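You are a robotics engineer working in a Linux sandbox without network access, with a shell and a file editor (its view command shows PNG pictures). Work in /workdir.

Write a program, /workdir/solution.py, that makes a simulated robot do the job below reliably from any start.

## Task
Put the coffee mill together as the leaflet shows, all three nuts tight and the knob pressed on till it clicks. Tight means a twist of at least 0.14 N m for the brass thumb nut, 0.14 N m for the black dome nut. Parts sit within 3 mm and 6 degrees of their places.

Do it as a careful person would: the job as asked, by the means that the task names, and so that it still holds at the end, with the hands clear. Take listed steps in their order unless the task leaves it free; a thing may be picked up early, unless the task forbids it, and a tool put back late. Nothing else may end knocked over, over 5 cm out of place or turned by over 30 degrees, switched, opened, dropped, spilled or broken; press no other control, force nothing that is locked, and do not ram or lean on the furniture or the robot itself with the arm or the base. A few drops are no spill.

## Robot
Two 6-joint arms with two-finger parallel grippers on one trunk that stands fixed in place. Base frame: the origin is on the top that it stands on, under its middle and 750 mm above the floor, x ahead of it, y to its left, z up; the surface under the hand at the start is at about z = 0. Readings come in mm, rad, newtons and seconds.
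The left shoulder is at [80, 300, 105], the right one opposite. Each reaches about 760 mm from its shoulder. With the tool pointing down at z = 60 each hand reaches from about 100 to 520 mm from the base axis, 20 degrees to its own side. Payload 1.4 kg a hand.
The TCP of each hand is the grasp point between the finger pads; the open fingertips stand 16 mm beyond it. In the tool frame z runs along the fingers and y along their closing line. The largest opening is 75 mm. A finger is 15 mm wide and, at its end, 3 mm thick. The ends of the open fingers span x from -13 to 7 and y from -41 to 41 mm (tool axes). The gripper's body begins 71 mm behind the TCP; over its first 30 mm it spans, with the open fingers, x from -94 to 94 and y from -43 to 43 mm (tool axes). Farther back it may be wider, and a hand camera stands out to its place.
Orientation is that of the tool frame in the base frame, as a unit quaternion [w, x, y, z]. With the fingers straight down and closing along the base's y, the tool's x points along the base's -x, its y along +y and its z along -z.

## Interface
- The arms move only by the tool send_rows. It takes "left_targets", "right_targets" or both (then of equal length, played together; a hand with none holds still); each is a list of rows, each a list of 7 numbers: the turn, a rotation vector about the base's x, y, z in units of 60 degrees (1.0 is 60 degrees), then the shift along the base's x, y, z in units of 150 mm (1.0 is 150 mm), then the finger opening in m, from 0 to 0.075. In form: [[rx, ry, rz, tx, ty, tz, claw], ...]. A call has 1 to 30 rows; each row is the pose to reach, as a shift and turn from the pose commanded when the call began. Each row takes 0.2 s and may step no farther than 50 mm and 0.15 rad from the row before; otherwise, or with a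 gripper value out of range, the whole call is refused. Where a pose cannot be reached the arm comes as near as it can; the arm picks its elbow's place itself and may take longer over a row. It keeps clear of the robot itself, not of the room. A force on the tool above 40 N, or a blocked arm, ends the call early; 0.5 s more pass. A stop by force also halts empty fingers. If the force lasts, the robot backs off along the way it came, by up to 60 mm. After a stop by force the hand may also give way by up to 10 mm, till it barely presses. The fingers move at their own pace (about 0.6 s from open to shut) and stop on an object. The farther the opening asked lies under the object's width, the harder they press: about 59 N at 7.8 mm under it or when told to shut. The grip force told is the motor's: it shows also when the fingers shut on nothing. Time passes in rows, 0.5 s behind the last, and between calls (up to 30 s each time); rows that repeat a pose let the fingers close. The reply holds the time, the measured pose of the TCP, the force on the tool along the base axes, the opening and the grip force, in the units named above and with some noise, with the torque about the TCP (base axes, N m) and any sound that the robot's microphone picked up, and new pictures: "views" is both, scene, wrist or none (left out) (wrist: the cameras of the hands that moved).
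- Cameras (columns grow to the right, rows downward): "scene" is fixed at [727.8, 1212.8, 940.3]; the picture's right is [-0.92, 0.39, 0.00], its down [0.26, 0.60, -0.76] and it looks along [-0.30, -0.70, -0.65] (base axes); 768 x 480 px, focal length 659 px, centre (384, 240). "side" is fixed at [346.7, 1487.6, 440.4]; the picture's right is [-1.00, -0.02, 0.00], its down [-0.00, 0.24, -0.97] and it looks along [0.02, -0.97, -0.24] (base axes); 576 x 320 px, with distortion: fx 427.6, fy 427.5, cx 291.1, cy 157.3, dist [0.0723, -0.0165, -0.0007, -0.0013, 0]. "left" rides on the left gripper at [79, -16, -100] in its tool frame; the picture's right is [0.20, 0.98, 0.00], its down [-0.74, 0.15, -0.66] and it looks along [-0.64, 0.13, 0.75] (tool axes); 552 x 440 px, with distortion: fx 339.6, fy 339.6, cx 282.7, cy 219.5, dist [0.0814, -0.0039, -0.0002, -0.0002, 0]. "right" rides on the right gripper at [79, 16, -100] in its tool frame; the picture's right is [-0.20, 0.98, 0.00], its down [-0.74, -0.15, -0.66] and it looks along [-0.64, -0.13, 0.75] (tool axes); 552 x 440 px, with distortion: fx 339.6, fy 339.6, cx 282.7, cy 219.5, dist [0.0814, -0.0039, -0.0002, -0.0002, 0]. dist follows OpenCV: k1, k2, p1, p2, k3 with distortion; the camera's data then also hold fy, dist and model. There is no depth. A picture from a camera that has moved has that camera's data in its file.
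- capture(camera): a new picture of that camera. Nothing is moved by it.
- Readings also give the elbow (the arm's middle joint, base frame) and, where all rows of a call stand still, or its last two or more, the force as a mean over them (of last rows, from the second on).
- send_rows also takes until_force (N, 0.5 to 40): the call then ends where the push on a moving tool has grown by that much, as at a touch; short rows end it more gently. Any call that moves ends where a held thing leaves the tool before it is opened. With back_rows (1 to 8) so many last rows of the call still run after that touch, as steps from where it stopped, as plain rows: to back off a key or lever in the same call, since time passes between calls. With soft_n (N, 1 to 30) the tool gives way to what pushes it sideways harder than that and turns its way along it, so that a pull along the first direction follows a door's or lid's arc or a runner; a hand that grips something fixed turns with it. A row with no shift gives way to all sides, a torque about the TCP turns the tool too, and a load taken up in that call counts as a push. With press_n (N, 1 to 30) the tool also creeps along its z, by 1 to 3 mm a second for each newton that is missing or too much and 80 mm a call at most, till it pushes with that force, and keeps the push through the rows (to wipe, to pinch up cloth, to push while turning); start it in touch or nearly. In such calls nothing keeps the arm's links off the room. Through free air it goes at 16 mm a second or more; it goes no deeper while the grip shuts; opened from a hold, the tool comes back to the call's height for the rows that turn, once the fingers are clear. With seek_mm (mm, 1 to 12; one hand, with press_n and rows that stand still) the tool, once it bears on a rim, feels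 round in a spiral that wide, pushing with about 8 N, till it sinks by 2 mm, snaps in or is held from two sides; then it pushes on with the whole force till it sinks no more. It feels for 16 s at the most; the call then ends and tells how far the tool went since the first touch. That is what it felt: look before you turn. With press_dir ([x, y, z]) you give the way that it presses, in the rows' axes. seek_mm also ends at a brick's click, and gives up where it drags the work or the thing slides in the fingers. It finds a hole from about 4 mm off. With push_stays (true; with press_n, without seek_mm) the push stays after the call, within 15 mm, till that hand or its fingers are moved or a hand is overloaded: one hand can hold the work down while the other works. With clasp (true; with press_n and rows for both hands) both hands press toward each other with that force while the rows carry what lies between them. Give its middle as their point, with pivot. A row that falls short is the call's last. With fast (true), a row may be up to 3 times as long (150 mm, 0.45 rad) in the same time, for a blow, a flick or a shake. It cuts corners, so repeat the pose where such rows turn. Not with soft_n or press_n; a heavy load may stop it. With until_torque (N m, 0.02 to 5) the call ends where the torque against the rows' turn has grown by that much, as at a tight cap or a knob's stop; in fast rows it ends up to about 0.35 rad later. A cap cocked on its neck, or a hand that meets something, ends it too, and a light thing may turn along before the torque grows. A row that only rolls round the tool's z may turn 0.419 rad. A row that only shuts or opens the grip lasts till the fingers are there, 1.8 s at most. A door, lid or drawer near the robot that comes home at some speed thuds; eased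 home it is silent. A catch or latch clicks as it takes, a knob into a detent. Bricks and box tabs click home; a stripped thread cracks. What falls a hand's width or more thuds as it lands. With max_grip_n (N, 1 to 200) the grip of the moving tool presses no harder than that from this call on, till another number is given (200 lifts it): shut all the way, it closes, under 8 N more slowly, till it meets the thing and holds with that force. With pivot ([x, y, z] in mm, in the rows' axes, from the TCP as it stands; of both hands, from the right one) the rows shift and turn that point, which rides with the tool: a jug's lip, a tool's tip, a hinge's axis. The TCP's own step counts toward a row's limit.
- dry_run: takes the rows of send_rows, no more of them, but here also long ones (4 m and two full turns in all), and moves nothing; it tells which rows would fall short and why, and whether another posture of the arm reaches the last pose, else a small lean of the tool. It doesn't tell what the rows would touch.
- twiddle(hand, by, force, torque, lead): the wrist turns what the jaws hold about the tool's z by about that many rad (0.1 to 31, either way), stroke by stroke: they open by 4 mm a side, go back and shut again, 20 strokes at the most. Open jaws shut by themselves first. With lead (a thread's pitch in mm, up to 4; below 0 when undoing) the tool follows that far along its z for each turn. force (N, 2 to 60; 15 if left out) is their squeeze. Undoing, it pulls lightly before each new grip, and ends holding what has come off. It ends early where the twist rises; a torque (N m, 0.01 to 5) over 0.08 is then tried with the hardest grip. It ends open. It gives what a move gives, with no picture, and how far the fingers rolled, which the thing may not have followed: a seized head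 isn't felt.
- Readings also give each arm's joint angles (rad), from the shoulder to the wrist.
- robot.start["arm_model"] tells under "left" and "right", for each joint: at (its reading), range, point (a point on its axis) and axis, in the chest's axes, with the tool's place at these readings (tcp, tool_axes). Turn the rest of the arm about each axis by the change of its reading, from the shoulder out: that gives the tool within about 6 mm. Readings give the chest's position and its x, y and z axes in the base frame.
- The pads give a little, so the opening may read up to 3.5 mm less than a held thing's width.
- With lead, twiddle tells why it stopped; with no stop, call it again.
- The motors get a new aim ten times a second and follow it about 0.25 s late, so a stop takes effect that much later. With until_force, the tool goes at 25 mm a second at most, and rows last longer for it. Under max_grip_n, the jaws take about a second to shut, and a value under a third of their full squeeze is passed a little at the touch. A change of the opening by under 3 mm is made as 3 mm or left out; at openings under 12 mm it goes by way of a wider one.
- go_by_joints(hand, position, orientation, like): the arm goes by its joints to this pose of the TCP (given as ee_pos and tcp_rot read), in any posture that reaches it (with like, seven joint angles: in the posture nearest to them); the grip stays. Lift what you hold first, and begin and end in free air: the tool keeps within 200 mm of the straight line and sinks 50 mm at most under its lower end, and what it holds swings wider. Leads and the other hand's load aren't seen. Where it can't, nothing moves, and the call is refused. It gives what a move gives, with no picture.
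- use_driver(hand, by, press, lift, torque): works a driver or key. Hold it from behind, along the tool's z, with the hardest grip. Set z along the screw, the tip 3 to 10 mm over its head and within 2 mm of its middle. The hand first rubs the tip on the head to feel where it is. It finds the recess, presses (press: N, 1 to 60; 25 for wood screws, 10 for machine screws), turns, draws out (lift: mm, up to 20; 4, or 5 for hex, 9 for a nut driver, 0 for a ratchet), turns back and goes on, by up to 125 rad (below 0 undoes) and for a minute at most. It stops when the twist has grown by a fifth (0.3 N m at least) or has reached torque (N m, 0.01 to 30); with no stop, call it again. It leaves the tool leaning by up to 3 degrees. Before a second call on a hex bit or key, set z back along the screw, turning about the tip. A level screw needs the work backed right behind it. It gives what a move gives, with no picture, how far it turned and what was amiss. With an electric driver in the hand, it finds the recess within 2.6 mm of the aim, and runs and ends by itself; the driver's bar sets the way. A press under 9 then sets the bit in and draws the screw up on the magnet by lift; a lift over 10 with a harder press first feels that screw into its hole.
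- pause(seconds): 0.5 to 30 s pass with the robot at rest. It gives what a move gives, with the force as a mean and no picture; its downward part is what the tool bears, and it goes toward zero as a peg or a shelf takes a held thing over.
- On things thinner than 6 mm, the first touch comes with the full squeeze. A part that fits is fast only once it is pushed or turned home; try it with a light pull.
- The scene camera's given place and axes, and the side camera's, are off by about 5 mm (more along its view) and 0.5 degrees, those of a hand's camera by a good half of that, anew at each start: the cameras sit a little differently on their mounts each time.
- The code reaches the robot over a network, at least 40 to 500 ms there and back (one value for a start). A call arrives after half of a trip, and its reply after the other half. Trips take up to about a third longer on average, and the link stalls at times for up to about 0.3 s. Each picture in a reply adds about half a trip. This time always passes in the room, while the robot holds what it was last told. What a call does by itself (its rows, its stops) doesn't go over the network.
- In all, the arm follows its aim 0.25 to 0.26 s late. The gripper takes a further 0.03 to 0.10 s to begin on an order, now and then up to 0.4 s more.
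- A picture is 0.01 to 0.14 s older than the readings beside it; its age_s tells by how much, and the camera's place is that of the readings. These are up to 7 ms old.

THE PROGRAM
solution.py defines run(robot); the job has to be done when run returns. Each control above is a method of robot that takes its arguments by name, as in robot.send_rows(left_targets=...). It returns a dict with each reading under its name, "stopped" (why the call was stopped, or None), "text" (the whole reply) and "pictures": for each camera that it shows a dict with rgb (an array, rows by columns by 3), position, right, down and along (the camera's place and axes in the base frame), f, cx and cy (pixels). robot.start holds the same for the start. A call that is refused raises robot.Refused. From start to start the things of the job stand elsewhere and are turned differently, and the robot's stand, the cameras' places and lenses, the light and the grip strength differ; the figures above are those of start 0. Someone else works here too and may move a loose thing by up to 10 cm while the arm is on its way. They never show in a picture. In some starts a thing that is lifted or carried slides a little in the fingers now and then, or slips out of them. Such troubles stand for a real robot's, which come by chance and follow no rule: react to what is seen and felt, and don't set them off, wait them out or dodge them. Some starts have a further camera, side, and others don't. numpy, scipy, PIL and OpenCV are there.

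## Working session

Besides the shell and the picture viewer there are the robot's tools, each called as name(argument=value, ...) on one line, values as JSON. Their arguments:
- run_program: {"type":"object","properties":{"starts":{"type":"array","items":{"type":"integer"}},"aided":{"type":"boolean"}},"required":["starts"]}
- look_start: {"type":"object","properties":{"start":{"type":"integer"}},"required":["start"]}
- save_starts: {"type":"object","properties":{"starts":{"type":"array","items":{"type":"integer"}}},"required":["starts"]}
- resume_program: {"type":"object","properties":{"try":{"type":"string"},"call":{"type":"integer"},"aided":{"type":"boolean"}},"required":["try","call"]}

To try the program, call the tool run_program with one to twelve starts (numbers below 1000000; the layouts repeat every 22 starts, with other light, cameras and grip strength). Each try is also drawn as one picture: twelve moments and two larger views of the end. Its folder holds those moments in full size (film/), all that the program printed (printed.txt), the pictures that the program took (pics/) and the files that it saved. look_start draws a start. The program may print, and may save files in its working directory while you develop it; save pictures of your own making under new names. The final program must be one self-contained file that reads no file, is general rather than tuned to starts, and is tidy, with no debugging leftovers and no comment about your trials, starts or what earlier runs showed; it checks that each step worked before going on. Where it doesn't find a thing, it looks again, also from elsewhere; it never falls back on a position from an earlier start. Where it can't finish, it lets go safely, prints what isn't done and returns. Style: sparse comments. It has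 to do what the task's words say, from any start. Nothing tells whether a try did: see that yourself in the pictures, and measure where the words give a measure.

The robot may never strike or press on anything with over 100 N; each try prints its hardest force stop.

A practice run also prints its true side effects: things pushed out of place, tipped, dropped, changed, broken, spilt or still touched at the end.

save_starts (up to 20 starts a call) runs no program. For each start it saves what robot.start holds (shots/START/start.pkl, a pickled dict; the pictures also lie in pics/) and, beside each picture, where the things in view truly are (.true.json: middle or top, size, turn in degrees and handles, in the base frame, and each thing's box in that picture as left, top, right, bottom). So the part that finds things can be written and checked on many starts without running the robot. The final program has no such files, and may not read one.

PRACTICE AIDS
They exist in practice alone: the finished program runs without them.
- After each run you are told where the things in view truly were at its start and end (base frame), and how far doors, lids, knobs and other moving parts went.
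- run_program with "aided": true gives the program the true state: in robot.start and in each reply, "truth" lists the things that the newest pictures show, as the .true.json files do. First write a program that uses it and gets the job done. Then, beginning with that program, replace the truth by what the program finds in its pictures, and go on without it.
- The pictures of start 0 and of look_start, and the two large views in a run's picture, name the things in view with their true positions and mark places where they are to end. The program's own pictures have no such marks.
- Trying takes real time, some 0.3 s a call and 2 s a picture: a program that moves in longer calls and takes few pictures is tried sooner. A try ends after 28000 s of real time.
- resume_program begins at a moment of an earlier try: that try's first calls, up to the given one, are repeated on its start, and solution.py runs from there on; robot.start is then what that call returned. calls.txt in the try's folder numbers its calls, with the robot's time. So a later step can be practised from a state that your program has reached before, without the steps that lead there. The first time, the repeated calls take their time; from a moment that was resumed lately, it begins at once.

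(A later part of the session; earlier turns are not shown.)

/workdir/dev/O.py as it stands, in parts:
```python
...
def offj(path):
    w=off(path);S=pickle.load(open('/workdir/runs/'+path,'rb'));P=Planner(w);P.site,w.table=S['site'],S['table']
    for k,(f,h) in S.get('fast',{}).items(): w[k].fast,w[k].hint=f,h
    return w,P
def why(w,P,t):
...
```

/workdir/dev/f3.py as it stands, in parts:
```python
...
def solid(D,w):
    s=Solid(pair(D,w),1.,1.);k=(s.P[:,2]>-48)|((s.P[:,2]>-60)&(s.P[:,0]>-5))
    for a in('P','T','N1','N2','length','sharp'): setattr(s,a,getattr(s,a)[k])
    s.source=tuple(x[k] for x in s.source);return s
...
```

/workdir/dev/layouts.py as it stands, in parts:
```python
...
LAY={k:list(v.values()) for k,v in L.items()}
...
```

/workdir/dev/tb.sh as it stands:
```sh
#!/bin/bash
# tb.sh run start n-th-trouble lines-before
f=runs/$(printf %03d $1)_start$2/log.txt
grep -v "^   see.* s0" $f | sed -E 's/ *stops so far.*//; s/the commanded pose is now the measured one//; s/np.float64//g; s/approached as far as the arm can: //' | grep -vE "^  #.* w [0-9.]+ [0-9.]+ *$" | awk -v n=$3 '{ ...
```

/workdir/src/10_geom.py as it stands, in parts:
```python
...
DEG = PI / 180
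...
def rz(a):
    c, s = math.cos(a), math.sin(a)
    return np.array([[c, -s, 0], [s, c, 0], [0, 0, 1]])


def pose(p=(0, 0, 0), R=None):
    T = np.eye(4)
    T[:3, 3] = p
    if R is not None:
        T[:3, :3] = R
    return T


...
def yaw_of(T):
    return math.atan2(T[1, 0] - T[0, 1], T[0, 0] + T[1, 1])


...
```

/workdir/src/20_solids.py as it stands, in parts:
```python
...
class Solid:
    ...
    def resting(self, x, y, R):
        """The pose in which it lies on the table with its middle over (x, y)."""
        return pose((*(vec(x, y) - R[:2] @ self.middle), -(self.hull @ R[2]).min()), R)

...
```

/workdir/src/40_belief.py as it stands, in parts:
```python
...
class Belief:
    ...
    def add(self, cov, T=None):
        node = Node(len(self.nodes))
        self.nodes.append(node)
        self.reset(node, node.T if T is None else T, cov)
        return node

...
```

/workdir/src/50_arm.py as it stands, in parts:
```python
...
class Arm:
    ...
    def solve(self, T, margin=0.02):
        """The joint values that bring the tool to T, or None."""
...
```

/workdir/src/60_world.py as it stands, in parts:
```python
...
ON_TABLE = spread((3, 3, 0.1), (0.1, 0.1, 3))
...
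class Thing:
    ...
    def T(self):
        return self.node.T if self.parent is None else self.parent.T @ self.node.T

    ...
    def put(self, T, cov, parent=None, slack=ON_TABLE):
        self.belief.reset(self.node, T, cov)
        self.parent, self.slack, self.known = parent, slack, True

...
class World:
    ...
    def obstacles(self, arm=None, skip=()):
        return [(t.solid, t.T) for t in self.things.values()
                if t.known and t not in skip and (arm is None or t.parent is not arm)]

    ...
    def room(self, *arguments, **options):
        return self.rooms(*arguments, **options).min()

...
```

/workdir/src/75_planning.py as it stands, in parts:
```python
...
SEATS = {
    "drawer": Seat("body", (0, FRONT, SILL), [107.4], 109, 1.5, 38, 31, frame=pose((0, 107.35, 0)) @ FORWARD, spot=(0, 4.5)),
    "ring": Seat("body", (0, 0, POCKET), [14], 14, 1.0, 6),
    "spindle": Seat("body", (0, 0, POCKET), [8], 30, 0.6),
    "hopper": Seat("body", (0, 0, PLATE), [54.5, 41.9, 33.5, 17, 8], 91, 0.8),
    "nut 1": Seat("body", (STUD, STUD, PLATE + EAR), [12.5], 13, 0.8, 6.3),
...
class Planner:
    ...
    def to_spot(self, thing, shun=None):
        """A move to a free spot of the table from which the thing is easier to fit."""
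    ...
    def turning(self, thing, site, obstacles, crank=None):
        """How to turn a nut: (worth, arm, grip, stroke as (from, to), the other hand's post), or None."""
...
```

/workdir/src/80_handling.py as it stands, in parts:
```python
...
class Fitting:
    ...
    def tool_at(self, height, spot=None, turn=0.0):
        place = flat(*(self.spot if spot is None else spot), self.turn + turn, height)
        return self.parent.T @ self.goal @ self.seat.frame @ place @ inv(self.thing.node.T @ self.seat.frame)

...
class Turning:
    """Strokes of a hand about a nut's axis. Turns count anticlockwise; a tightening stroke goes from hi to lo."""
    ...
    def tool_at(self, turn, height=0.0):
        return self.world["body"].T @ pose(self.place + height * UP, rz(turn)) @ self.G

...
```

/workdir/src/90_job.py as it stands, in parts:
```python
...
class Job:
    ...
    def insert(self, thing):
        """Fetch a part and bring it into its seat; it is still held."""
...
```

```bash
cd /workdir && grep -v "^   see.* s0" runs/031_start270/log.txt | sed -E 's/ *stops so far.*//' | grep -n -B14 -A6 "left the tool" | cut -c1-220 | head -50; dev/tb.sh 31 285 1 14 200
```

```text
108-  peck (17, True, array([ 0.9, -0.5, 13.7, -0.1, -0. ,  0.1]))
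109-  sink 3.5 [ 0.7 -0.2  3.5  0.   0.   0.2] F[ 0.3 -0.5  0. ]
110-  sink -4.0 [ 1.1 -0.2  0.4 -0.  -0.3  0.2] F[ 1.6 -1.5  4.5]
111-   truth hopper [297.0, 24.0, 99.0] -45.0 0 [76.0, 122.0] est-true [-7.1 -1.1 -0. ] yaw -46.5 tilt 0.1
112-  seated (True, 'hopper', array([ 0.17, -0.59,  0.11]), 'tilt 0.2', None)
113-== CK hopper call 278 t 675.3 real 1174
114-  to_seat nut 1 left w22 lean30 q[0.64 0.87 1.03 0.69 0.13 0.16]
115-   truth nut 1 [506.0, 647.0, 51.0] 122.0 0 [43.0, 58.0] est-true [-8.2  1.3 -0.3] yaw 0.1 tilt 0.3
116-  take (True, 'nut 1', 20.2, 'level 3.1/4.5', 'call', 293, 't', 696.5, None)
117-  sink 8.0 [ 1.3  0.8  9.7  0.2 -0.3  0. ] F[ 0.5 -0.4 -0.4]
118-  sink 2.2 [ 1.6  0.9  6.5  0.3 -0.4  0. ] F[0.5 0.3 2.8]
119-  stroke 112>-59 at -59 f15 True tq 0.14 w20.0
120-  stroke 112>-59 at -59 f15 True tq 0.09 w20.1
121-  stroke 112>-59 at -59 f15 True tq 0.12 w20.1
122:  #318 send t759 n13 l [390.0, 27.3, 100.8] F [0.7, 0.5, -0.9] T [0.01, -0.06, 0.01] w 0.0 8.0 stopped in row 3 (left hand): the held thing left the tool; the commanded pose is now the measured one
123-  stroke 112>-59 at 78 f15 False tq 0.01 w0.0
124-  stroke 112>-59 at -59 f200 True tq 0.11 w0.0
125-  stroke 112>-59 at -59 f200 True tq 0.10 w0.0
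126-  #324 send t782 n15 l [401.4, 15.3, 107.4] F [1.2, 0.7, -1.0] T [0.01, -0.05, 0.04] w 33.8 0.0  left hand out of reach, approached as far as the arm can: row 1 (row 1: the arm can't take that pose from this posture;
127-!! TROUBLE Refused('row 1 steps farther than a row can; nothing moved') call 325 work advance advance fit_nut tighten stroke send send call _answer
128-  stroke 112>-59 at -59 f15 True tq 0.13 w21.3
--
186-  take (True, 'lid', 28.1, 'level 7.1/7.0', 'call', 459, 't', 1142.1, None)
187-   see#461 spindle FAILED 0.40 p0.28 [ 0.1 -0.6  0.2 -0.3 -0.3  8. ]
188-   see#461 spindle FAILED 0.44 p0.28 [  0.5  -1.3   0.6  -1.2  -0.8 -27.9]
189-  sink 40.5 [-0.4  0.4 38.8  0.1  0.4  0. ] F[-2.6  1.3 -3.2]
190-  sink 27.9 [ 0.8 -1.4 32.5 -0.5 -0.5  0.1] F[-0.6  0.1  0.5]
191-  rub (32.4, True, array([-1.1,  0.8, 24.1,  0.6,  1.7, -0.2]))
192-  sink 19.5 [ 0.  -1.  19.  -0.1  0.1 -0.1] F[ 0.8 -0.5 -0.4]
193-  sink -4.0 [ 0.4 -1.5  0.4 -0.3 -0.3 -0. ] F[ 1.5 -1.8  2.8]
194-   see#479 spindle FAILED 0.44 p0.41 [-1.5  0.2 -0.  -0.1  0.1 -2.6]
195-   see#480 spindle FAILED 0.44 p0.40 [-0.5  0.4  0.1 -0.2 -0.  -6. ]
196-   truth lid [298.0, 22.0, 129.0] -114.0 0 [122.0, 136.0] est-true [-7.8  0.3  0.2] yaw -24.2 tilt 0.2
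197-  seated (True, 'lid', array([-0.95, -0.42,  0.05]), 'tilt 0.3', None)
198-== CK lid call 480 t 1169.9 real 2243
199-  to_seat wheel left w39 lean24 q[-0.94  0.79  1.13  0.85  0.28  0.67]
200:  #500 send t1187 n10 l [377.6, -100.1, 52.7] F [0.2, 0.2, 0.6] T [0.02, 0.02, -0.01] w 0.0 45.8 stopped in row 6 (left hand): the held thing left the tool; the commanded pose is now the measured one
201-!! TROUBLE Slipped('the wheel slipped out of the fingers') call 501 work advance advance fit insert fetch take line follow play <genexpr> send send
202-  lose ('LOST', 'wheel', array([376., -95.,  36.]))
203-  note ('wheel', 'worth 0.64', array([376., -93.,   5.]), 'yaw -4 tilt 0', (array([-6., -1., -0.]), 23.0, 0))
204-  to_seat wheel left w39 lean18 q[-0.92  0.92  0.88  1.1   0.26  0.85]
205-   truth wheel [383.0, -93.0, 51.0] 23.0 0 [46.0, 56.0] est-true [-5.8  0.1 -0.7] yaw -3.4 tilt 0.4
206-  take (True, 'wheel', 38.8, 'level 2.7/1.5', 'call', 527, 't', 1229.5, None)
   truth nut 1 [323.0, 225.0, 89.0] -165.0 0 [81.0, 96.0] est-true [11.1  5.1 -1.3] yaw 124.2 tilt 0.1
  seated (True, 'nut 1', array([ 0.05, -0.33,  0.17]), 'tilt 0.2', None)
== CK nut 1 call 444 t 994.5 real 1676
  to_seat nut 2 left w22 lean36 q[0.37 1.02 0.8  0.78 0.07 0.03]
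   truth nut 2 [618.0, 528.0, 52.0] 119.0 0 [45.0, 60.0] est-true [4.5 3.2 1.9] yaw -2.2 tilt 0.0
  take (True, 'nut 2', 20.8, 'level 9.4/4.5', 'call', 459, 't', 1019.8, None)
  sink 8.0 [-0.4 -0.7 11.5  0.1 -0.  -0.1] F[ 1.5 -1.   3.8]
  peck (12.5, False, array([-0.9, -0.1, 12.2, -0. , -0.3, -0.1]))
  sink 8.0 [ 2.1  0.1 12.3  0.5 -0.6 -0.1] F[ 3.2 -0.3  4.7]
  peck (12.5, False, array([ 0.1,  0.8, 12.5,  0.5, -1. ,  0.1]))
  sink 8.0 [ 3.2  1.8 12.6  0.3 -1.   1. ] F[2.8 0.7 2. ]
  peck (12.5, True, array([-1.1, -2.3,  8.9,  0.1, -0.7,  0.8]))
  sink 2.2 [-0.5 -2.2  6.6  0.1 -0.7  0.8] F[ 1.2 -0.7  2.7]
!! TROUBLE Stuck('the left hand cannot reach') call 502 work advance advance fit_nut enter travel
```

```bash
cd /workdir && for s in 283 272; do echo == $s; grep -v "^   see.* s0" runs/031_start$s/log.txt | sed -E 's/ *stops so far.*//; s/the commanded pose is now the measured one//' | awk '/CK crank/{f=1} f' | grep -v "^  #" | cut -c1-150 | head -75; done
```

```text
== 283
== CK crank call 674 t 1773.3 real 3875
  to_seat dome left w21 lean24 q[-2.12 -0.46  2.6   0.64  0.2   0.48]
   truth dome [-35.0, 124.0, 53.0] -109.0 0 [43.0, 63.0] est-true [-2.8  2.4  0.4] yaw 2.0 tilt 0.4
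  take (True, 'dome', 19.7, 'level 2.5/2.5', 'call', 688, 't', 1803.8, None)
   see#690 spindle FAILED 0.36 p0.16 [  2.3   0.9   0.2  -0.   -0.  -12.4]
   see#690 spindle FAILED 0.40 p0.16 [ 1.9  0.2  0.2 -0.3  0.6 -4.6]
  sink 9.1 [-0.2 -1.3  8.4 -0.1  0.1  0. ] F[ 2.4 -0.7  1.4]
  sink 2.7 [-0.4 -0.8  6.5 -0.7  0.1  0. ] F[1.1 0.  3.1]
   see#705 wheel FAILED 0.39 p0.68 [ 0.1 -0.5  0.3  0.4 -1.   1.4]
  stroke 187>67 at 67 f15 True tq 0.11 w20.8
  stroke 187>67 at 67 f15 True tq 0.07 w20.2
  stroke 187>67 at 67 f15 True tq 0.10 w21.3
  stroke 187>67 at 120 f15 False tq 0.00 w20.5
  stroke 187>67 at 68 f200 True tq 0.06 w20.8
  stroke 187>67 at 136 f200 False tq -0.02 w19.7
  stroke 187>67 at 170 f200 False tq 0.00 w20.0
  stroke 187>67 at 68 f200 True tq 0.14 w21.1
  stroke 187>67 at 128 f200 False tq 0.01 w19.7
  stroke 187>67 at 67 f200 True tq 0.08 w20.5
  stroke 187>67 at 67 f200 True tq 0.02 w20.0
  stroke 187>67 at 67 f200 True tq 0.08 w20.8
  stroke 187>67 at 67 f200 True tq 0.05 w19.7
  stroke 187>67 at 67 f200 True tq 0.06 w20.5
  stroke 187>67 at 67 f200 True tq 0.01 w20.5
  stroke 187>67 at 67 f200 True tq 0.03 w19.7
  stroke 187>67 at 67 f200 True tq 0.08 w20.8
  stroke 187>67 at 67 f200 True tq 0.09 w19.7
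  stroke 187>67 at 67 f200 True tq 0.06 w20.5
  stroke 187>67 at 67 f200 True tq 0.07 w20.5
  stroke 187>67 at 67 f200 True tq 0.03 w19.7
  stroke 187>67 at 67 f200 True tq 0.03 w20.8
  stroke 187>67 at 78 f200 False tq -0.04 w19.7
  stroke 187>67 at 68 f200 True tq 0.13 w20.8
  stroke 187>67 at 139 f200 False tq -0.03 w19.4
  tighten (False, 'dome', 'left', np.float64(-0.9612616959383189))
   see#768 crank FAILED 0.07 p0.77 [-0.2  0.4 -1.  -2.7 -1.6 -0.4]
   see#768 crank FAILED 0.18 p0.77 [  0.5  -0.6   8.2  11.3  29.1 -26. ]
   see#772 crank FAILED 0.12 p0.67 [ 0.2 -0.6 -0.   5.4 -1.9  0.5]
   see#772 crank FAILED 0.12 p0.67 [-0.5 -1.5 -1.2  8.5 -1.6  1.6]
   see#774 crank FAILED 0.07 p0.61 [ 2.4 -2.5  1.   0.1 -1.1  0.9]
   see#774 crank FAILED 0.15 p0.61 [  0.2   0.6   4.6  -4.2  20.4 -33.6]
   see#774 lid FAILED 0.54 p0.27 [-0.5  0.6 -0.1  1.5  0.1 -1.6]
   see#774 nut 1 FAILED 0.42 p0.97 [ 3.4  1.1  4.7 -1.2 -1.3  0.2]
  lose ('LOST', 'crank', array([357., 207., 154.]))
  free_crank -56.35469732118882
   see#779 nut 1 FAILED 0.43 p0.19 [ 0.1  0.2  3.1  0.5 -0.1 -0.2]
   truth dome [360.0, 248.0, 164.0] -76.0 1 [154.0, 175.0] est-true [-0.8  1.3 -0.2] yaw 178.6 tilt 0.4
  seated (True, 'dome', array([-0.33,  0.17,  0.17]), 'tilt 0.1', None)
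!! TROUBLE Stuck('the dome is not in its place') call 779 work advance advance
  in_seat ('crank', array([ 0.7 ,  2.57, -2.71]), 60.88693518017631)
  stroke 150>67 at 67 f15 True tq 0.05 w20.8
  stroke 150>67 at 67 f15 True tq 0.08 w20.0
  stroke 150>67 at 67 f15 True tq 0.04 w20.2
  stroke 150>67 at 76 f15 False tq -0.05 w21.3
  stroke 150>67 at 130 f200 False tq -0.01 w19.4
  stroke 150>67 at 141 f200 False tq -0.06 w20.8
  stroke 150>67 at 143 f200 False tq -0.02 w20.8
  tighten (True, 'dome', 'left', np.float64(-0.848048096156426))
  stroke 143>71 at 71 f27 True tq 0.01 w21.1
  stroke 71>79 at 79 f27 True tq -0.08 w21.1
  free_crank 0.8868457797783353
   truth dome [359.0, 249.0, 164.0] -117.0 1 [154.0, 175.0] est-true [-0.5  0.4 -0.4] yaw 149.1 tilt 0.2
  seated (True, 'dome', array([ 0.27,  0.28, -0.01]), 'tilt 0.4', None)
== CK dome call 825 t 2230.5 real 5548
  to_seat none knob
  to_spot none knob
  raking ('knob', '765/15/88', 75.0, 'lean', 83.0, array([795.91, 527.73,  53.29]), array([-113.51,  -35.09,    0.  ]))
  raking ('knob', '765/15/88', 75.0, 'lean', 83.0, array([795.91, 527.73,  53.29]), array([-113.51,  -35.09,    0.  ]))
  lose ('LOST', 'knob', array([741., 509.,  13.]))
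  note ('knob', 'worth 0.70', array([824., 522.,  13.]), 'yaw 65 tilt 80', (array([-2.,  2.,  0.]), 0.0, 79))
  to_seat none knob
  to_spot none knob
!! TROUBLE Stuck('the knob is out of reach') call 840 work advance advance fit_knob insert fetch rearrange
  to_seat none knob
  to_spot none knob
== 272
== CK crank call 679 t 1410.7 real 2764
  to_seat dome left w21 lean18 q[-1.29  0.15  2.07  0.59 -0.04 -0.06]
   truth dome [148.0, -16.0, 52.0] -89.0 1 [42.0, 62.0] est-true [ 1.9 -7.7  0.4] yaw 0.1 tilt 0.7
  take (True, 'dome', 20.2, 'level 2.2/2.5', 'call', 692, 't', 1430.9, None)
   see#694 spindle FAILED 0.43 p0.14 [  0.    0.2   0.1   0.    0.  -21.2]
   see#694 spindle FAILED 0.42 p0.14 [ 0.9 -0.5 -0.2  0.1 -0.2 59.8]
  sink 9.1 [-0.3 -0.8  9.2  0.   0.  -0.1] F[1.5 0.6 2.9]
  sink 2.7 [-0.1 -0.4  6.5 -0.6 -0.1  0. ] F[1.9 0.1 4.5]
   see#710 wheel FAILED 0.38 p0.53 [-0.1  0.6 -0.5 -0.  -1.   0.8]
  stroke 52>-90 at -89 f15 True tq 0.07 w22.9
  stroke 52>-90 at -89 f15 True tq 0.13 w20.4
  stroke 52>-90 at 46 f15 False tq 0.00 w22.9
  stroke 52>-90 at 32 f200 False tq 0.01 w22.5
  stroke 52>-90 at 40 f200 False tq 0.01 w22.1
  stroke 52>-90 at 34 f200 False tq 0.02 w22.1
  tighten (True, 'dome', 'left', np.float64(-0.9902680687415704))
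   see#733 crank FAILED 0.08 p0.77 [ 0.2 -0.8  1.2  0.5 -1.1  0.4]
   see#733 crank FAILED 0.24 p0.77 [  0.4   0.9   0.2  -1.4  -1.6 -36.1]
   see#737 crank FAILED 0.13 p0.74 [-1.3  0.5 -1.   0.3  0.7 -2.2]
   see#737 crank FAILED 0.12 p0.74 [-3.6  0.2 -1.4 -2.5  4.3 -3.3]
   see#737 lid FAILED 0.54 p0.46 [ 0.1  0.5  0.8 -1.2  0.7  2.3]
   see#737 wheel FAILED 0.34 p0.15 [-0.2 -0.   0.1 -0.6  0.1  2.7]
   see#739 hopper FAILED 0.50 p0.33 [-0.3 -0.1 -0.2  0.1  0.8  0.2]
   see#739 crank FAILED 0.06 p0.73 [-0.1 -0.2 -0.1  0.1  0.4  0.9]
   see#739 crank FAILED 0.14 p0.73 [ -2.4   0.5   0.3   6.   -6.5 -50.3]
   see#739 lid FAILED 0.54 p0.49 [ 0.2 -0.1  0.2 -1.2  0.7  0.4]
   see#739 wheel FAILED 0.18 p0.18 [ 0.9 -0.4 -1.1  0.6  0.9  0.3]
  lose ('LOST', 'crank', array([308., 306., 158.]))
  free_crank 130.69386062221517
   see#744 wheel FAILED 0.34 p0.67 [ 1.1  0.4 -0.  -0.5 -0.8  4.2]
   truth dome [314.0, 349.0, 171.0] 30.0 1 [160.0, 181.0] est-true [ 1.  -3.1 -1.5] yaw -98.8 tilt 1.5
  seated (np.False_, 'dome', array([-0.02, -0.33,  5.93]), 'tilt 1.7', None)
!! TROUBLE Stuck('the dome is not in its place') call 744 work advance advance
  in_seat ('crank', array([ 0.02, -0.05,  4.12]), -31.142608311485322)
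  stroke 52>-90 at -89 f15 True tq 0.08 w23.3
  stroke 52>-90 at -89 f15 True tq 0.09 w22.7
  stroke 52>-90 at -17 f15 False tq 0.03 w20.4
  stroke 52>-90 at 39 f200 False tq -0.05 w22.1
  stroke 52>-90 at 33 f200 False tq 0.00 w22.1
  stroke 52>-90 at 43 f200 False tq -0.02 w22.3
  tighten (True, 'dome', 'left', np.float64(-0.9902680687415704))
   see#775 crank FAILED 0.09 p0.78 [-0.1  0.3 -0.4 -0.7  0.1 -1.2]
   see#775 crank FAILED 0.09 p0.78 [-1.8  0.2  1.9 10.   0.4  1. ]
   see#779 hopper FAILED 0.53 p0.20 [-0.1 -0.1 -0.7 -0.9  0.2 -0. ]
   see#779 crank FAILED 0.11 p0.62 [ 0.  -1.8  0.  -0.6  0.1  1.8]
   see#779 crank FAILED 0.10 p0.62 [ 3.4 -3.   1.  -8.5 -1.   2. ]
   see#779 wheel FAILED 0.17 p0.14 [ 0.5  0.9 -0.1 -0.1  0.3  0.2]
   see#781 hopper FAILED 0.51 p0.30 [-0.3  0.7 -1.4  0.5  0.9  0.1]
   see#781 crank FAILED 0.07 p0.56 [-0.2  0.5  0.1 -0.   0.6 -1. ]
   see#781 crank FAILED 0.08 p0.56 [ 0.8  2.   0.2 -5.9  4.2  0.4]
   see#781 lid FAILED 0.51 p0.38 [ 1.4 -1.6 -1.2 -1.1 -1.4  1.8]
   see#781 wheel FAILED 0.23 p0.22 [-0.1  0.3  0.6 -0.9 -0.3  0.5]
  lose ('LOST', 'crank', array([325., 304., 158.]))
  free_crank 109.09823515965418
   see#785 wheel FAILED 0.37 p0.71 [ 0.8 -0.2  0.  -1.  -1.3  0.6]
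   truth dome [315.0, 348.0, 171.0] -6.0 2 [160.0, 181.0] est-true [ 1.6 -3.1 -1.6] yaw -42.1 tilt 1.1
  seated (np.False_, 'dome', array([0.16, 0.33, 5.49]), 'tilt 0.9', None)
!! TROUBLE Stuck('the dome is not in its place') call 785 work advance advance
  in_seat ('crank', array([2.38, 0.05, 4.21]), -73.44593383221209)
   see#793 drawer FAILED 0.55 p0.15 [ 0.8  0.9  1.  -0.7 -2.1 -0.3]
  stroke 52>-90 at -89 f15 True tq 0.08 w22.7
  stroke 52>-90 at -89 f15 True tq 0.10 w21.4
  stroke 52>-90 at -89 f15 True tq 0.12 w20.4
  stroke 52>-90 at -89 f15 True tq 0.09 w20.4
  stroke 52>-90 at -89 f15 True tq 0.13 w20.4
  stroke 52>-90 at -89 f15 True tq 0.05 w20.4
  stroke 52>-90 at -89 f15 True tq 0.16 w20.4
  stroke 52>-90 at -89 f15 True tq 0.10 w20.2
  stroke 52>-90 at -89 f15 True tq 0.07 w20.2
  stroke 52>-90 at -89 f15 True tq 0.13 w20.2
  stroke 52>-90 at -89 f15 True tq 0.04 w20.2
  stroke 52>-90 at -89 f15 True tq 0.06 w20.2
  stroke 52>-90 at -89 f15 True tq 0.08 w20.2
  stroke 52>-90 at -89 f15 True tq 0.09 w19.9
  stroke 52>-90 at -89 f15 True tq 0.09 w20.2
```

```bash
cd /workdir && cat > dev/l2.py <<'E'
import sys;sys.path.insert(0,'/workdir/dev')
import layouts,numpy as np
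ab={'coffee mill body':'body','grounds drawer':'drawer','burr spindle':'spindle','copper hopper':'hopper','hopper lid':'lid','grind wheel':'wheel','steel crank':'crank','brass thumb nut':'nut','black dome nut':'dome','crank knob':'knob','ring burr':'ring'}
for k in range(22):
    o=[]
    for t in layouts.LAY[k]:
        if t['name'] in ab:
            c=np.array(t['centre'][:2]);l=np.hypot(*(c-(60,300)));r=np.hypot(*(c-(60,-300)))
            if min(l,r)>640 or l<165 or np.hypot(*c)<130: o.append('%s %d/%d m%d %s'%(ab[t['name']],l,r,np.hypot(*c),c.astype(int)))
    print(k,'; '.join(o))
E
python dev/l2.py; cat > dev/p4.py <<'E'
from O import *
for s in (270,273):
    w,P=offj('031_start%d/ck_wheel.pkl'%s);t=w['crank'];print(s,t.T[:3,3],yaw_of(t.T)/DEG);why(w,P,t)
    for f in (P.to_seat,P.to_spot):
        m=f(t);print(m and (m.arm.name,m.arm.solve(t.T@m.G),m.goal[:3,3]))
E
cd dev && python p4.py; grep -c dry ../runs/031_start273/calls.txt; grep -n "CK wheel" ../runs/031_start273/log.txt; awk '/CK wheel/{f=1} f' ../runs/031_start273/log.txt | grep -v "see#" | cut -c1-200 | head -20
```

```text
0 lid 367/236 m116 [ 96 -66]; nut 654/1000 m838 [690 477]
1 spindle 135/530 m276 [168 219]; dome 91/619 m347 [151 313]
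2 hopper 669/1067 m883 [669 577]; wheel 95/531 m228 [ -3 228]; crank 120/709 m423 [116 407]; nut 654/973 m823 [701 433]
3 lid 272/405 m120 [-94  75]
4 ring 209/406 m101 [ -6 101]; spindle 148/485 m228 [144 178]
5 crank 163/443 m174 [101 142]; dome 382/247 m79 [-35 -71]
6 crank 135/549 m296 [179 236]
7 spindle 161/460 m202 [130 155]
8 ring 202/398 m120 [70 98]; spindle 160/476 m226 [152 168]; lid 423/184 m122 [  16 -121]; wheel 279/326 m103 [101  24]; nut 641/872 m759 [701 292]
9 crank 149/453 m176 [ 88 153]; nut 720/990 m865 [775 386]; dome 296/309 m103 [103   7]
10 wheel 306/296 m92 [92 -5]; nut 666/994 m841 [708 454]; dome 373/286 m90 [-77 -48]
11 
12 crank 122/498 m230 [123 195]; dome 136/731 m441 [100 430]; knob 665/1242 m967 [307 918]
13 hopper 685/1007 m857 [728 454]; wheel 133/467 m174 [ 52 167]
14 ring 134/564 m311 [185 250]; dome 158/449 m179 [103 147]
15 
16 drawer 157/671 m411 [208 355]; spindle 161/484 m237 [161 174]; wheel 164/440 m141 [ 24 139]; dome 250/355 m112 [99 53]
17 wheel 145/466 m198 [111 164]
18 
19 crank 117/652 m382 [169 343]; dome 198/435 m129 [-34 125]; knob 771/1108 m956 [797 528]
20 ring 145/723 m442 [145 418]; spindle 153/536 m291 [191 220]
21 spindle 160/517 m275 [187 202]
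270 [142.92 265.85   0.03] -46.812263352390715
left 12 {('base', -10): 3, ('base', -45): 1, ('base', -55): 1, ('base', -60): 5, ('base', -65): 1, 'ik': 1}
right 5 {('base', -10): 3, ('base', -25): 1, ('block', -15): 1}
None
None
273 [128.11 182.87   0.07] -128.056976623491
left 68 {('base', -45): 1, ('base', -35): 1, ('base', -20): 1, ('base', -5): 4, 'ok': 48, ('base', -15): 2, ('base', -10): 8, ('base', -50): 1, ('base', -40): 1, ('base', -30): 1}
right 21 {'ok': 4, ('base', -5): 5, ('base', -10): 4, ('base', -20): 2, ('base', -25): 2, ('base', -35): 1, ('base', -40): 1, ('base', -45): 1, ('base', -15): 1}
('left', array([-0.93, -0.61,  2.67,  0.99, -0.29, -1.02]), array([ 0., -0., 84.]))
('left', array([-1.24, -0.35,  2.56,  0.99, -0.02, -0.73]), array([300., 210.,   0.]))
1661
376:== CK wheel call 465 t 1010.8 real 1997
== CK wheel call 465 t 1010.8 real 1997
  to_seat none crank
  to_spot none crank
  to_spot dome left w21 lean6 q[-1.36  0.24  1.98  0.88 -0.02  0.05] to 342/-74/0 tilt0
   truth dome [103.0, 6.0, 55.0] -29.0 0 [45.0, 65.0] est-true [16.4 -2.9 -0.1] yaw -0.2 tilt 0.1
  take (True, 'dome', 20.7, 'level 3.1/2.5', 'call', 518, 't', 1035.0, None)
   truth dome [134.0, -28.0, 10.0] -29.0 0 [0.0, 20.0] est-true [16.5 -3.7  0. ] yaw -0.1 tilt 0.0
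  put ('dome', array([ 0.5, -1.7,  0. , -0. , -0. , -0.1]), None)
  to_seat none crank
  to_spot none crank
  to_spot dome left w21 lean12 q[-1.29  0.3   1.91  0.8   0.02  0.24] to 379/-71/-15 tilt0
   truth dome [134.0, -28.0, 53.0] -29.0 0 [43.0, 63.0] est-true [16.6 -3.7 -0. ] yaw -0.4 tilt 0.2
  take (True, 'dome', 20.2, 'level 2.0/2.5', 'call', 582, 't', 1065.0, None)
   truth dome [163.0, -56.0, 10.0] -43.0 0 [0.0, 20.0] est-true [17.1 -4.   0. ] yaw -15.1 tilt 0.0
  put ('dome', array([ 0.1, -0. ,  0. , -0. , -0. , -0.1]), None)
  to_seat none crank
  to_spot none crank
  to_spot dome left w21 lean12 q[-1.24  0.42  1.73  0.84 -0.04 -0.07] to 364/-80/-30 tilt0
   truth dome [163.0, -56.0, 53.0] -43.0 0 [43.0, 63.0] est-true [16.6 -4.1  0.5] yaw -15.5 tilt 0.4
  take (True, 'dome', 20.2, 'level 2.2/2.5', 'call', 643, 't', 1096.4, None)
```

```bash
cd /workdir && grep -v "^   see.* s0" runs/031_start283/log.txt | sed -E 's/ *stops so far.*//' | grep -A8 "nut 1 slipped" | cut -c1-200; grep -n -A12 "nut 1 slipped" runs/031_start283/log.txt | cut -c1-150 | tail -12; ls runs/031_start283/o | sed -n 60,110p | tr '\n' ' '
```

```text
!! TROUBLE Slipped('the nut 1 slipped out of the fingers') call 232 work advance advance fit_nut insert lower travel follow play <genexpr> send send
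  lose ('LOST', 'nut 1', array([459., 248., 141.]))
  recognise ('nut 1', np.float64(0.03), 236)
  inspect ('NOTHING', 'nut 1', array([459., 248., 141.]), (array([-129., -253.,  133.]), -56.0, 180), 236)
  recognise ('nut 1', None, 241)
  inspect ('NOTHING', 'nut 1', array([270., 710.,  11.]), (array([-274.,  179.,    3.]), -171.0, 0), 241)
  recognise ('nut 1', np.float64(0.14), 243)
  inspect ('NOTHING', 'nut 1', array([239., 715.,  10.]), (array([-305.,  184.,    2.]), -171.0, 0), 243)
  note ('nut 1', 'worth 0.86', array([588., 501.,   7.]), 'yaw 3 tilt 0', (array([ 0., -0., -1.]), -56.0, 180))
188-  lose ('LOST', 'nut 1', array([459., 248., 141.]))
189-   see#236 body s0.73 p0.42 inn [ 1.  -0.1 -2.  -0.1  0.1 -0.4] 
190-   see#236 hopper s0.76 p0.64 inn [ 0.6  0.3  0.2  0.1 -0.6 -0.1] 
191-   see#236 spindle s0.56 p0.75 inn [0.2 0.  0.  0.3 0.4 3.1] 
192-   see#236 easel s0.98 p0.15 inn [ 1.6 -1.3  1.6  0.1 -0.2 -0.1] 
193-  recognise ('nut 1', np.float64(0.03), 236)
194-  inspect ('NOTHING', 'nut 1', array([459., 248., 141.]), (array([-129., -253.,  133.]), -56.0, 180), 236)
195-  recognise ('nut 1', None, 241)
196-  inspect ('NOTHING', 'nut 1', array([270., 710.,  11.]), (array([-274.,  179.,    3.]), -171.0, 0), 241)
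197-  recognise ('nut 1', np.float64(0.14), 243)
198-  inspect ('NOTHING', 'nut 1', array([239., 715.,  10.]), (array([-305.,  184.,    2.]), -171.0, 0), 243)
199-   see#245 nut 2 s0.82 p0.28 inn [ 0.2  0.5 -0.1 -0.   0.   1. ] 
0192.jpg 0202.jpg 0214.jpg 0215.jpg 0220.jpg 0222.jpg 0224.jpg 0230.jpg 0236.jpg 0245.jpg 0250.jpg 0252.jpg 0254.jpg 0260.jpg 0262.jpg 0264.jpg 0268.jpg 0277.jpg 0279.jpg 0288.jpg 0290.jpg 0296.jpg 0299.jpg 0301.jpg 0380.jpg 0384.jpg 0403.jpg 0409.jpg 0411.jpg 0413.jpg 0419.jpg 0421.jpg 0423.jpg 0429.jpg 0432.jpg 0434.jpg 0481.jpg 0486.jpg 0488.jpg 0490.jpg 0494.jpg 0496.jpg 0498.jpg 0506.jpg 0509.jpg 0511.jpg 0554.jpg 0559.jpg 0561.jpg 0563.jpg 0569.jpg 
```

```bash
cd /workdir && grep -v "^   see.* s0" runs/031_start283/log.txt | sed -E 's/ *stops so far.*//' | grep -v "stroke.*w5\." | awk '/nut 1 slipped/{f=1} /CK nut 1/{n++} f&&n<2' | cut -c1-200 | sed -n 9,45p; cat dev/mont.py
```

```text
  note ('nut 1', 'worth 0.86', array([588., 501.,   7.]), 'yaw 3 tilt 0', (array([ 0., -0., -1.]), -56.0, 180))
   see#245 nut 1 FAILED 0.43 p1.00 [-1.9 -0.5 -0.3 -0.   0.   0. ]
  follow_up (0, [], 245, 'real 1065')
  to_seat nut 1 left w22 lean30 q[0.34 0.93 0.93 0.78 0.11 0.15]
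   see#252 nut 1 FAILED 0.42 p1.00 [-0.   1.1 -1.2  0.1 -0.1  0.2]
   see#254 nut 1 FAILED 0.43 p1.00 [-2.  -0.4 -2.  -0.1  0.1  5.9]
   truth nut 1 [590.0, 499.0, 52.0] -56.0 179 [44.0, 60.0] est-true [-2.7  0.2 -0.3] yaw 2.7 tilt 5.4
  take (True, 'nut 1', 20.8, 'level 7.8/4.5', 'call', 260, 't', 600.2, None)
   see#262 nut 1 FAILED 0.44 p0.88 [-0.4 -0.4  0.5  0.7  0.2  6.4]
   see#262 nut 1 FAILED 0.48 p0.88 [-1.5 -1.3  1.9  1.6 -1.4  8.6]
  sink 8.0 [ 1.8  0.7 11.2  0.2 -0.4 -0.2] F[ 1.3 -0.6  3.2]
  peck (12.5, False, array([ 0.6,  0.5, 11.8,  0.4, -0.4, -0.1]))
  sink 8.0 [ 3.3  1.9 11.2  0.5 -0.6 -0. ] F[ 0.2 -1.2  2.5]
   see#279 nut 1 FAILED 0.43 p0.90 [-0.2 -0.1  0.3  0.1  1.   4.6]
   see#279 nut 1 FAILED 0.50 p0.90 [-1.5 -0.8  1.1  0.1  1.9 15.7]
  peck (12.5, False, array([-0.6, -1.3, 12.1, -0. , -0.2,  0.2]))
  sink 8.0 [ 4.4  2.1 11.1  0.4 -1.   1. ] F[1.7 0.2 2.1]
   see#290 nut 1 FAILED 0.44 p0.88 [ 1.1  0.4 -1.2 -3.7  3.3  1.8]
  sink 2.2 [ 5.9  3.8  9.1  0.9 -1.2  0.9] F[ 1.9 -0.3  2.9]
  sink -2.7 [ 8.3  5.5  7.3  1.5 -2.1  0.9] F[ 3.1 -0.4  6.9]
   see#296 nut 1 FAILED 0.14 p1.00 [-0.2  0.1 -1.2  1.1 -2.1 -0.8]
   see#299 nut 1 FAILED 0.15 p1.00 [ 0.6 -0.2  0.1 -0.1  2.   0.3]
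   see#299 nut 1 FAILED 0.44 p1.00 [ -2.4  -5.3 -10.1   6.9  -2.1  -4.2]
   see#301 nut 1 FAILED 0.25 p1.00 [-3.3 -1.4 -0.8 -0.6  0.3  0.1]
  tighten (False, 'nut 1', 'left', np.float64(-0.9902680687415704))
   see#380 nut 1 FAILED 0.38 p0.95 [ -0.7  -0.2 -11.   -0.9   0.1   0.5]
   see#380 nut 1 FAILED 0.50 p0.95 [-9.2 -5.7  0.7 -2.7 -0.7 -2.7]
  lose ('LOST', 'nut 1', array([341., 179.,  88.]))
   truth nut 1 [326.0, 147.0, 10.0] 139.0 90 [-4.0, 25.0] est-true [14.8 32.5 77.8] yaw -149.2 tilt 0.0
  seated (False, 'nut 1', array([289.54, 128.17,  -0.01]), 'tilt 0.0', None)
!! TROUBLE Stuck('the nut 1 is not in its place') call 380 work advance advance
  inspect ('NOTHING', 'nut 1', array([341., 179.,  88.]), (array([15., 32., 78.]), 139.0, 90), 385)
  recognise ('nut 1', np.float64(0.31), 390)
  recognise ('nut 1', np.float64(0.19), 393)
  inspect ('NOTHING', 'nut 1', array([263., 703.,  11.]), (array([-281.,  172.,    3.]), -171.0, 0), 393)
  recognise ('nut 1', np.float64(0.08), 395)
  inspect ('NOTHING', 'nut 1', array([403., 836.,  11.]), (array([-141.,  305.,    3.]), -171.0, 0), 395)
import sys,cv2,numpy as np
def mont(files,out,cols=2,w=768,h=480,label=True):
    ims=[]
    for f in files:
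        im=cv2.imread(f) if isinstance(f,str) else f
        s=min(w/im.shape[1],h/im.shape[0])
        im=cv2.resize(im,None,fx=s,fy=s,interpolation=cv2.INTER_AREA if s<1 else cv2.INTER_CUBIC)
        c=np.zeros((h,w,3),np.uint8); c[:im.shape[0],:im.shape[1]]=im[:h,:w]
        if label and isinstance(f,str): cv2.putText(c,f[-40:],(3,14),0,0.45,(0,255,255),1)
        ims.append(c)
    while len(ims)%cols: ims.append(np.zeros((h,w,3),np.uint8))
    cv2.imwrite(out,np.vstack([np.hstack(ims[i:i+cols]) for i in range(0,len(ims),cols)]))
if __name__=='__main__':
    mont(sys.argv[5:],sys.argv[1],int(sys.argv[2]),int(sys.argv[3]),int(sys.argv[4]))
```

```bash
cd /workdir && d=runs/031_start283/o; python dev/mont.py view/a.png 2 760 600 $d/0252.jpg $d/0254.jpg $d/0262.jpg $d/0290.jpg; ls runs/031_start283/pics | sed -n 1,5p; grep -v "^   see.* s0" runs/031_start283/log.txt | grep -E "note \('nut|to_spot nut|put \('nut" | cut -c1-200
```

```text
000_left.json
000_left.png
000_right.json
000_right.png
000_scene.json
  note ('nut 1', 'worth 0.59', array([562., 329.,   7.]), 'yaw 2 tilt 0', (array([ 1., -1., -1.]), -29.0, 0))
  note ('nut 2', 'worth 0.61', array([546., 531.,   7.]), 'yaw -2 tilt 0', (array([ 2.,  0., -1.]), -171.0, 0))
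  note ('nut 1', 'worth 0.86', array([588., 501.,   7.]), 'yaw 3 tilt 0', (array([ 0., -0., -1.]), -56.0, 180))
  note ('nut 1', 'worth 0.51', array([325., 146.,  11.]), 'yaw -132 tilt 90', (array([-1., -1.,  1.]), 139.0, 90))
```

View /workdir/view/a.png

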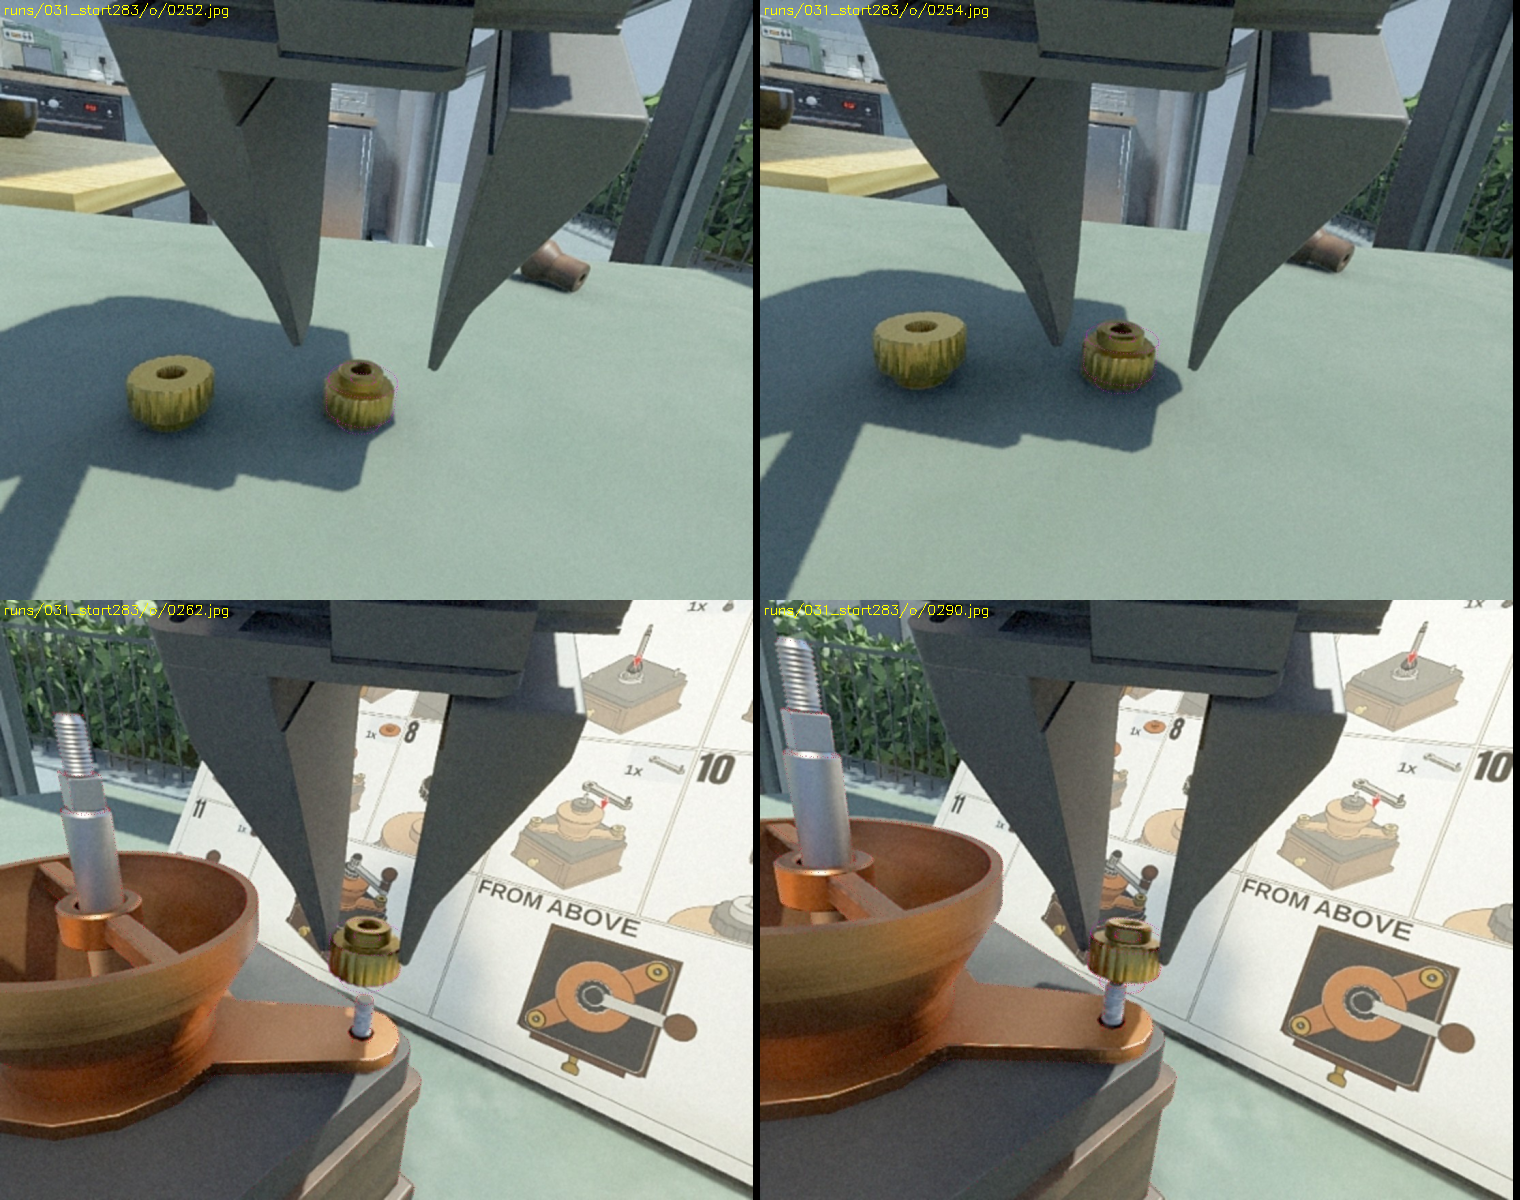

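```bash
cd /workdir && cat > dev/p4.py <<'E'
from O import *
w,P=offj('031_start285/ck_nut1.pkl');t=w['nut 2'];t.put(pose(np.add(SEATS[t.name].place,(0,0,6.3))),ON_TABLE,w['body'])
plan=P.turning(t,w['body'].T,w.obstacles(skip=[t]));_,arm,G,st,post=plan;print(arm.name,math.acos(-G[2,2])/DEG,np.array(st)/DEG,t.middle,w['body'].middle)
T=Turning(w,t,arm,G,st)
for h in (34,26,20,0):
    o=[]
    for at in np.linspace(*st,6):
        q=arm.solve(T.tool_at(at,h),.02);o.append(None if q is None else (round(w.room(arm,[q],T.opening)),q.round(2)[[1,2,3,5]]))
    print(h,o)
print(arm.lo,arm.hi)
w,P=offj('031_start267/ck_dome.pkl');t=w['knob']
t.put(t.solid.resting(504,349,rz(-162*DEG)@t.solid.stances[0]),ON_TABLE);why(w,P,t);print(w['body'].middle,w['crank'].T[:3,3],yaw_of(w['crank'].T)/DEG,P.to_spot(t))
E
cd dev; python p4.py; cd ..; grep -v "^   see.* s0" runs/031_start267/log.txt | sed -E 's/ *stops so far.*//' | awk '/CK dome/{f=1} f' | grep -vE "^  #|sink|peck" | cut -c1-170 | head -40
```

```text
left 7.999999999999981 [277.5 165. ] [476.39 202.71  94.25] [404.51 215.77  46.4 ]
34 [None, None, None, None, None, None]
26 [None, None, None, None, None, None]
20 [None, None, None, None, None, None]
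0 [(4, array([0.7 , 0.97, 1.48, 0.85])), (5, array([0.71, 0.95, 1.45, 0.47])), (5, array([0.72, 0.93, 1.43, 0.1 ])), (5, array([ 0.73,  0.93,  1.44, -0.28])), (5, array([ 0.72,  0.94,  1.45, -0.65])), (3, array([ 0.71,  0.96,  1.48, -1.03]))]
[-3.02 -1.54  0.36 -1.54 -1.54 -2.06] [2.58 2.06 3.05 1.54 1.54 2.06]
left 12 {'ok': 5, ('lid', -5): 1, ('lid', -10): 1, ('body', -20): 2, ('body', -30): 3}
right 0 {}
[336.38 326.06  46.49] [337.   325.35 146.28] 12.868487073930057 <S.Move object at 0x7f6f0d578590>
== CK dome call 785 t 2231.8 real 4809
  to_seat none knob
  to_spot knob left w40 lean90 q[ 0.33  0.85  1.07  0.66 -0.02 -0.37] to 520/26/149 tilt80
   truth knob [592.0, 492.0, 56.0] -88.0 81 [39.0, 74.0] est-true [ 2.8  5.7 -0.8] yaw 89.1 tilt 81.0
  take (True, 'knob', 39.2, 'level -4.7/-6.0', 'call', 800, 't', 2258.5, None)
   see#808 knob FAILED 0.15 p0.99 [ 0.4 -5.6 13.  -0.8 -0.2  0. ]
   see#808 knob FAILED 0.25 p0.99 [  2.4 -29.9  19.2 -29.8   0.2   5. ]
   see#810 knob FAILED 0.10 p1.00 [ 1.5 -1.5  9.6 -0.4 -0.1  0.1]
   see#810 knob FAILED 0.19 p1.00 [  4.  -14.4  23.4 -20.4   0.    3.5]
   see#812 knob FAILED 0.04 p1.00 [-0.6 -0.6  0.4 -4.7  0.   0.8]
   see#812 knob FAILED 0.16 p1.00 [ -2.  -20.9  -5.8  -0.4  -0.7   0. ]
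  lose ('LOST', 'knob', array([512., 540.,  13.]))
   truth knob [566.0, 569.0, 13.0] -166.0 81 [-10.0, 37.0] est-true [-54.4 -28.8   0.1] yaw 149.6 tilt 80.4
  put ('knob', array([-0.2, -0.9, -1.2, -0. ,  0. ,  0. ]), None)
  note ('knob', 'worth 0.70', array([569., 576.,  13.]), 'yaw 96 tilt 80', (array([3., 7., 0.]), -166.0, 81))
  to_seat none knob
  to_spot knob left w40 lean90 q[ 0.48  0.87  1.02  0.68 -0.04 -0.4 ] to 485/16/141 tilt80
   truth knob [565.0, 567.0, 62.0] -167.0 81 [39.0, 86.0] est-true [ 3.5  7.5 -0.6] yaw 95.5 tilt 82.1
  take (True, 'knob', 39.2, 'level -5.9/-6.0', 'call', 829, 't', 2313.0, None)
   truth knob [506.0, 438.0, 13.0] -122.0 79 [-9.0, 35.0] est-true [2.7 8.5 0.1] yaw 144.7 tilt 80.4
  put ('knob', array([-0.2,  2.3, -1.2, -3.3, -0. ,  0.6]), None)
  to_seat knob left w29 lean30 q[ 0.53  0.49  1.77  0.4  -0.78 -0.96]
   truth knob [505.0, 438.0, 55.0] -122.0 79 [33.0, 77.0] est-true [2.8 9.2 0.8] yaw 145.5 tilt 80.0
  take (True, 'knob', 26.8, 'level 21.6/22.0', 'call', 852, 't', 2353.9, None)
   see#881 hopper FAILED 0.56 p0.31 [ 0.4 -0.5  1.  -0.1  0.2  0.3]
   see#890 hopper FAILED 0.53 p0.31 [-0.6 -0.4 -1.6  0.3 -2.1 -0.3]
   see#892 hopper FAILED 0.55 p0.32 [-0.7  0.  -0.5 -0.4  1.1 -0.1]
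   see#901 hopper FAILED 0.53 p0.32 [ 0.5 -0.4  0.9  0.3 -0.9 -0.2]
   see#901 crank FAILED 0.39 p0.13 [-0.3 -0.6  0.9  1.8  0.3 -4.2]
   see#903 hopper FAILED 0.49 p0.31 [ 0.6 -0.3  1.1  0.3  0.2 -0.5]
   see#912 hopper FAILED 0.52 p0.31 [-0.5 -0.1 -0.1  0.2  0.3 -0.2]
  press (False, array([  -0.4,    3.6, -100. ,   -0.6,   -2.6,    4. ]))
   see#937 hopper FAILED 0.39 p0.15 [ 1.3 -0.2  1.8  0.7 -0.9 -0.8]
   see#937 drawer FAILED 0.21 p0.20 [ 1.2 -1.8 -0.3 -3.  -1.3  0.5]
   see#937 crank FAILED 0.12 p0.60 [-0.7 -0.1 -0.1 -1.4  0.4 -0.2]
   see#937 lid FAILED 0.21 p0.15 [-1.   0.1  0.3  1.2  0.9  1.2]
   see#937 knob FAILED 0.04 p0.81 [ 1.5 -1.2 -0.2  1.1 -0.  -0.3]
   see#937 wheel FAILED 0.13 p0.18 [-0.4  1.   1.5 -0.1  0.2  0.3]
   see#938 drawer FAILED 0.20 p0.20 [ 1.1 -1.7  0.3 -3.8  0.2  0.6]
   see#938 crank FAILED 0.13 p0.60 [-0.2 -0.   0.8 -2.1 -0.3  0.1]
```

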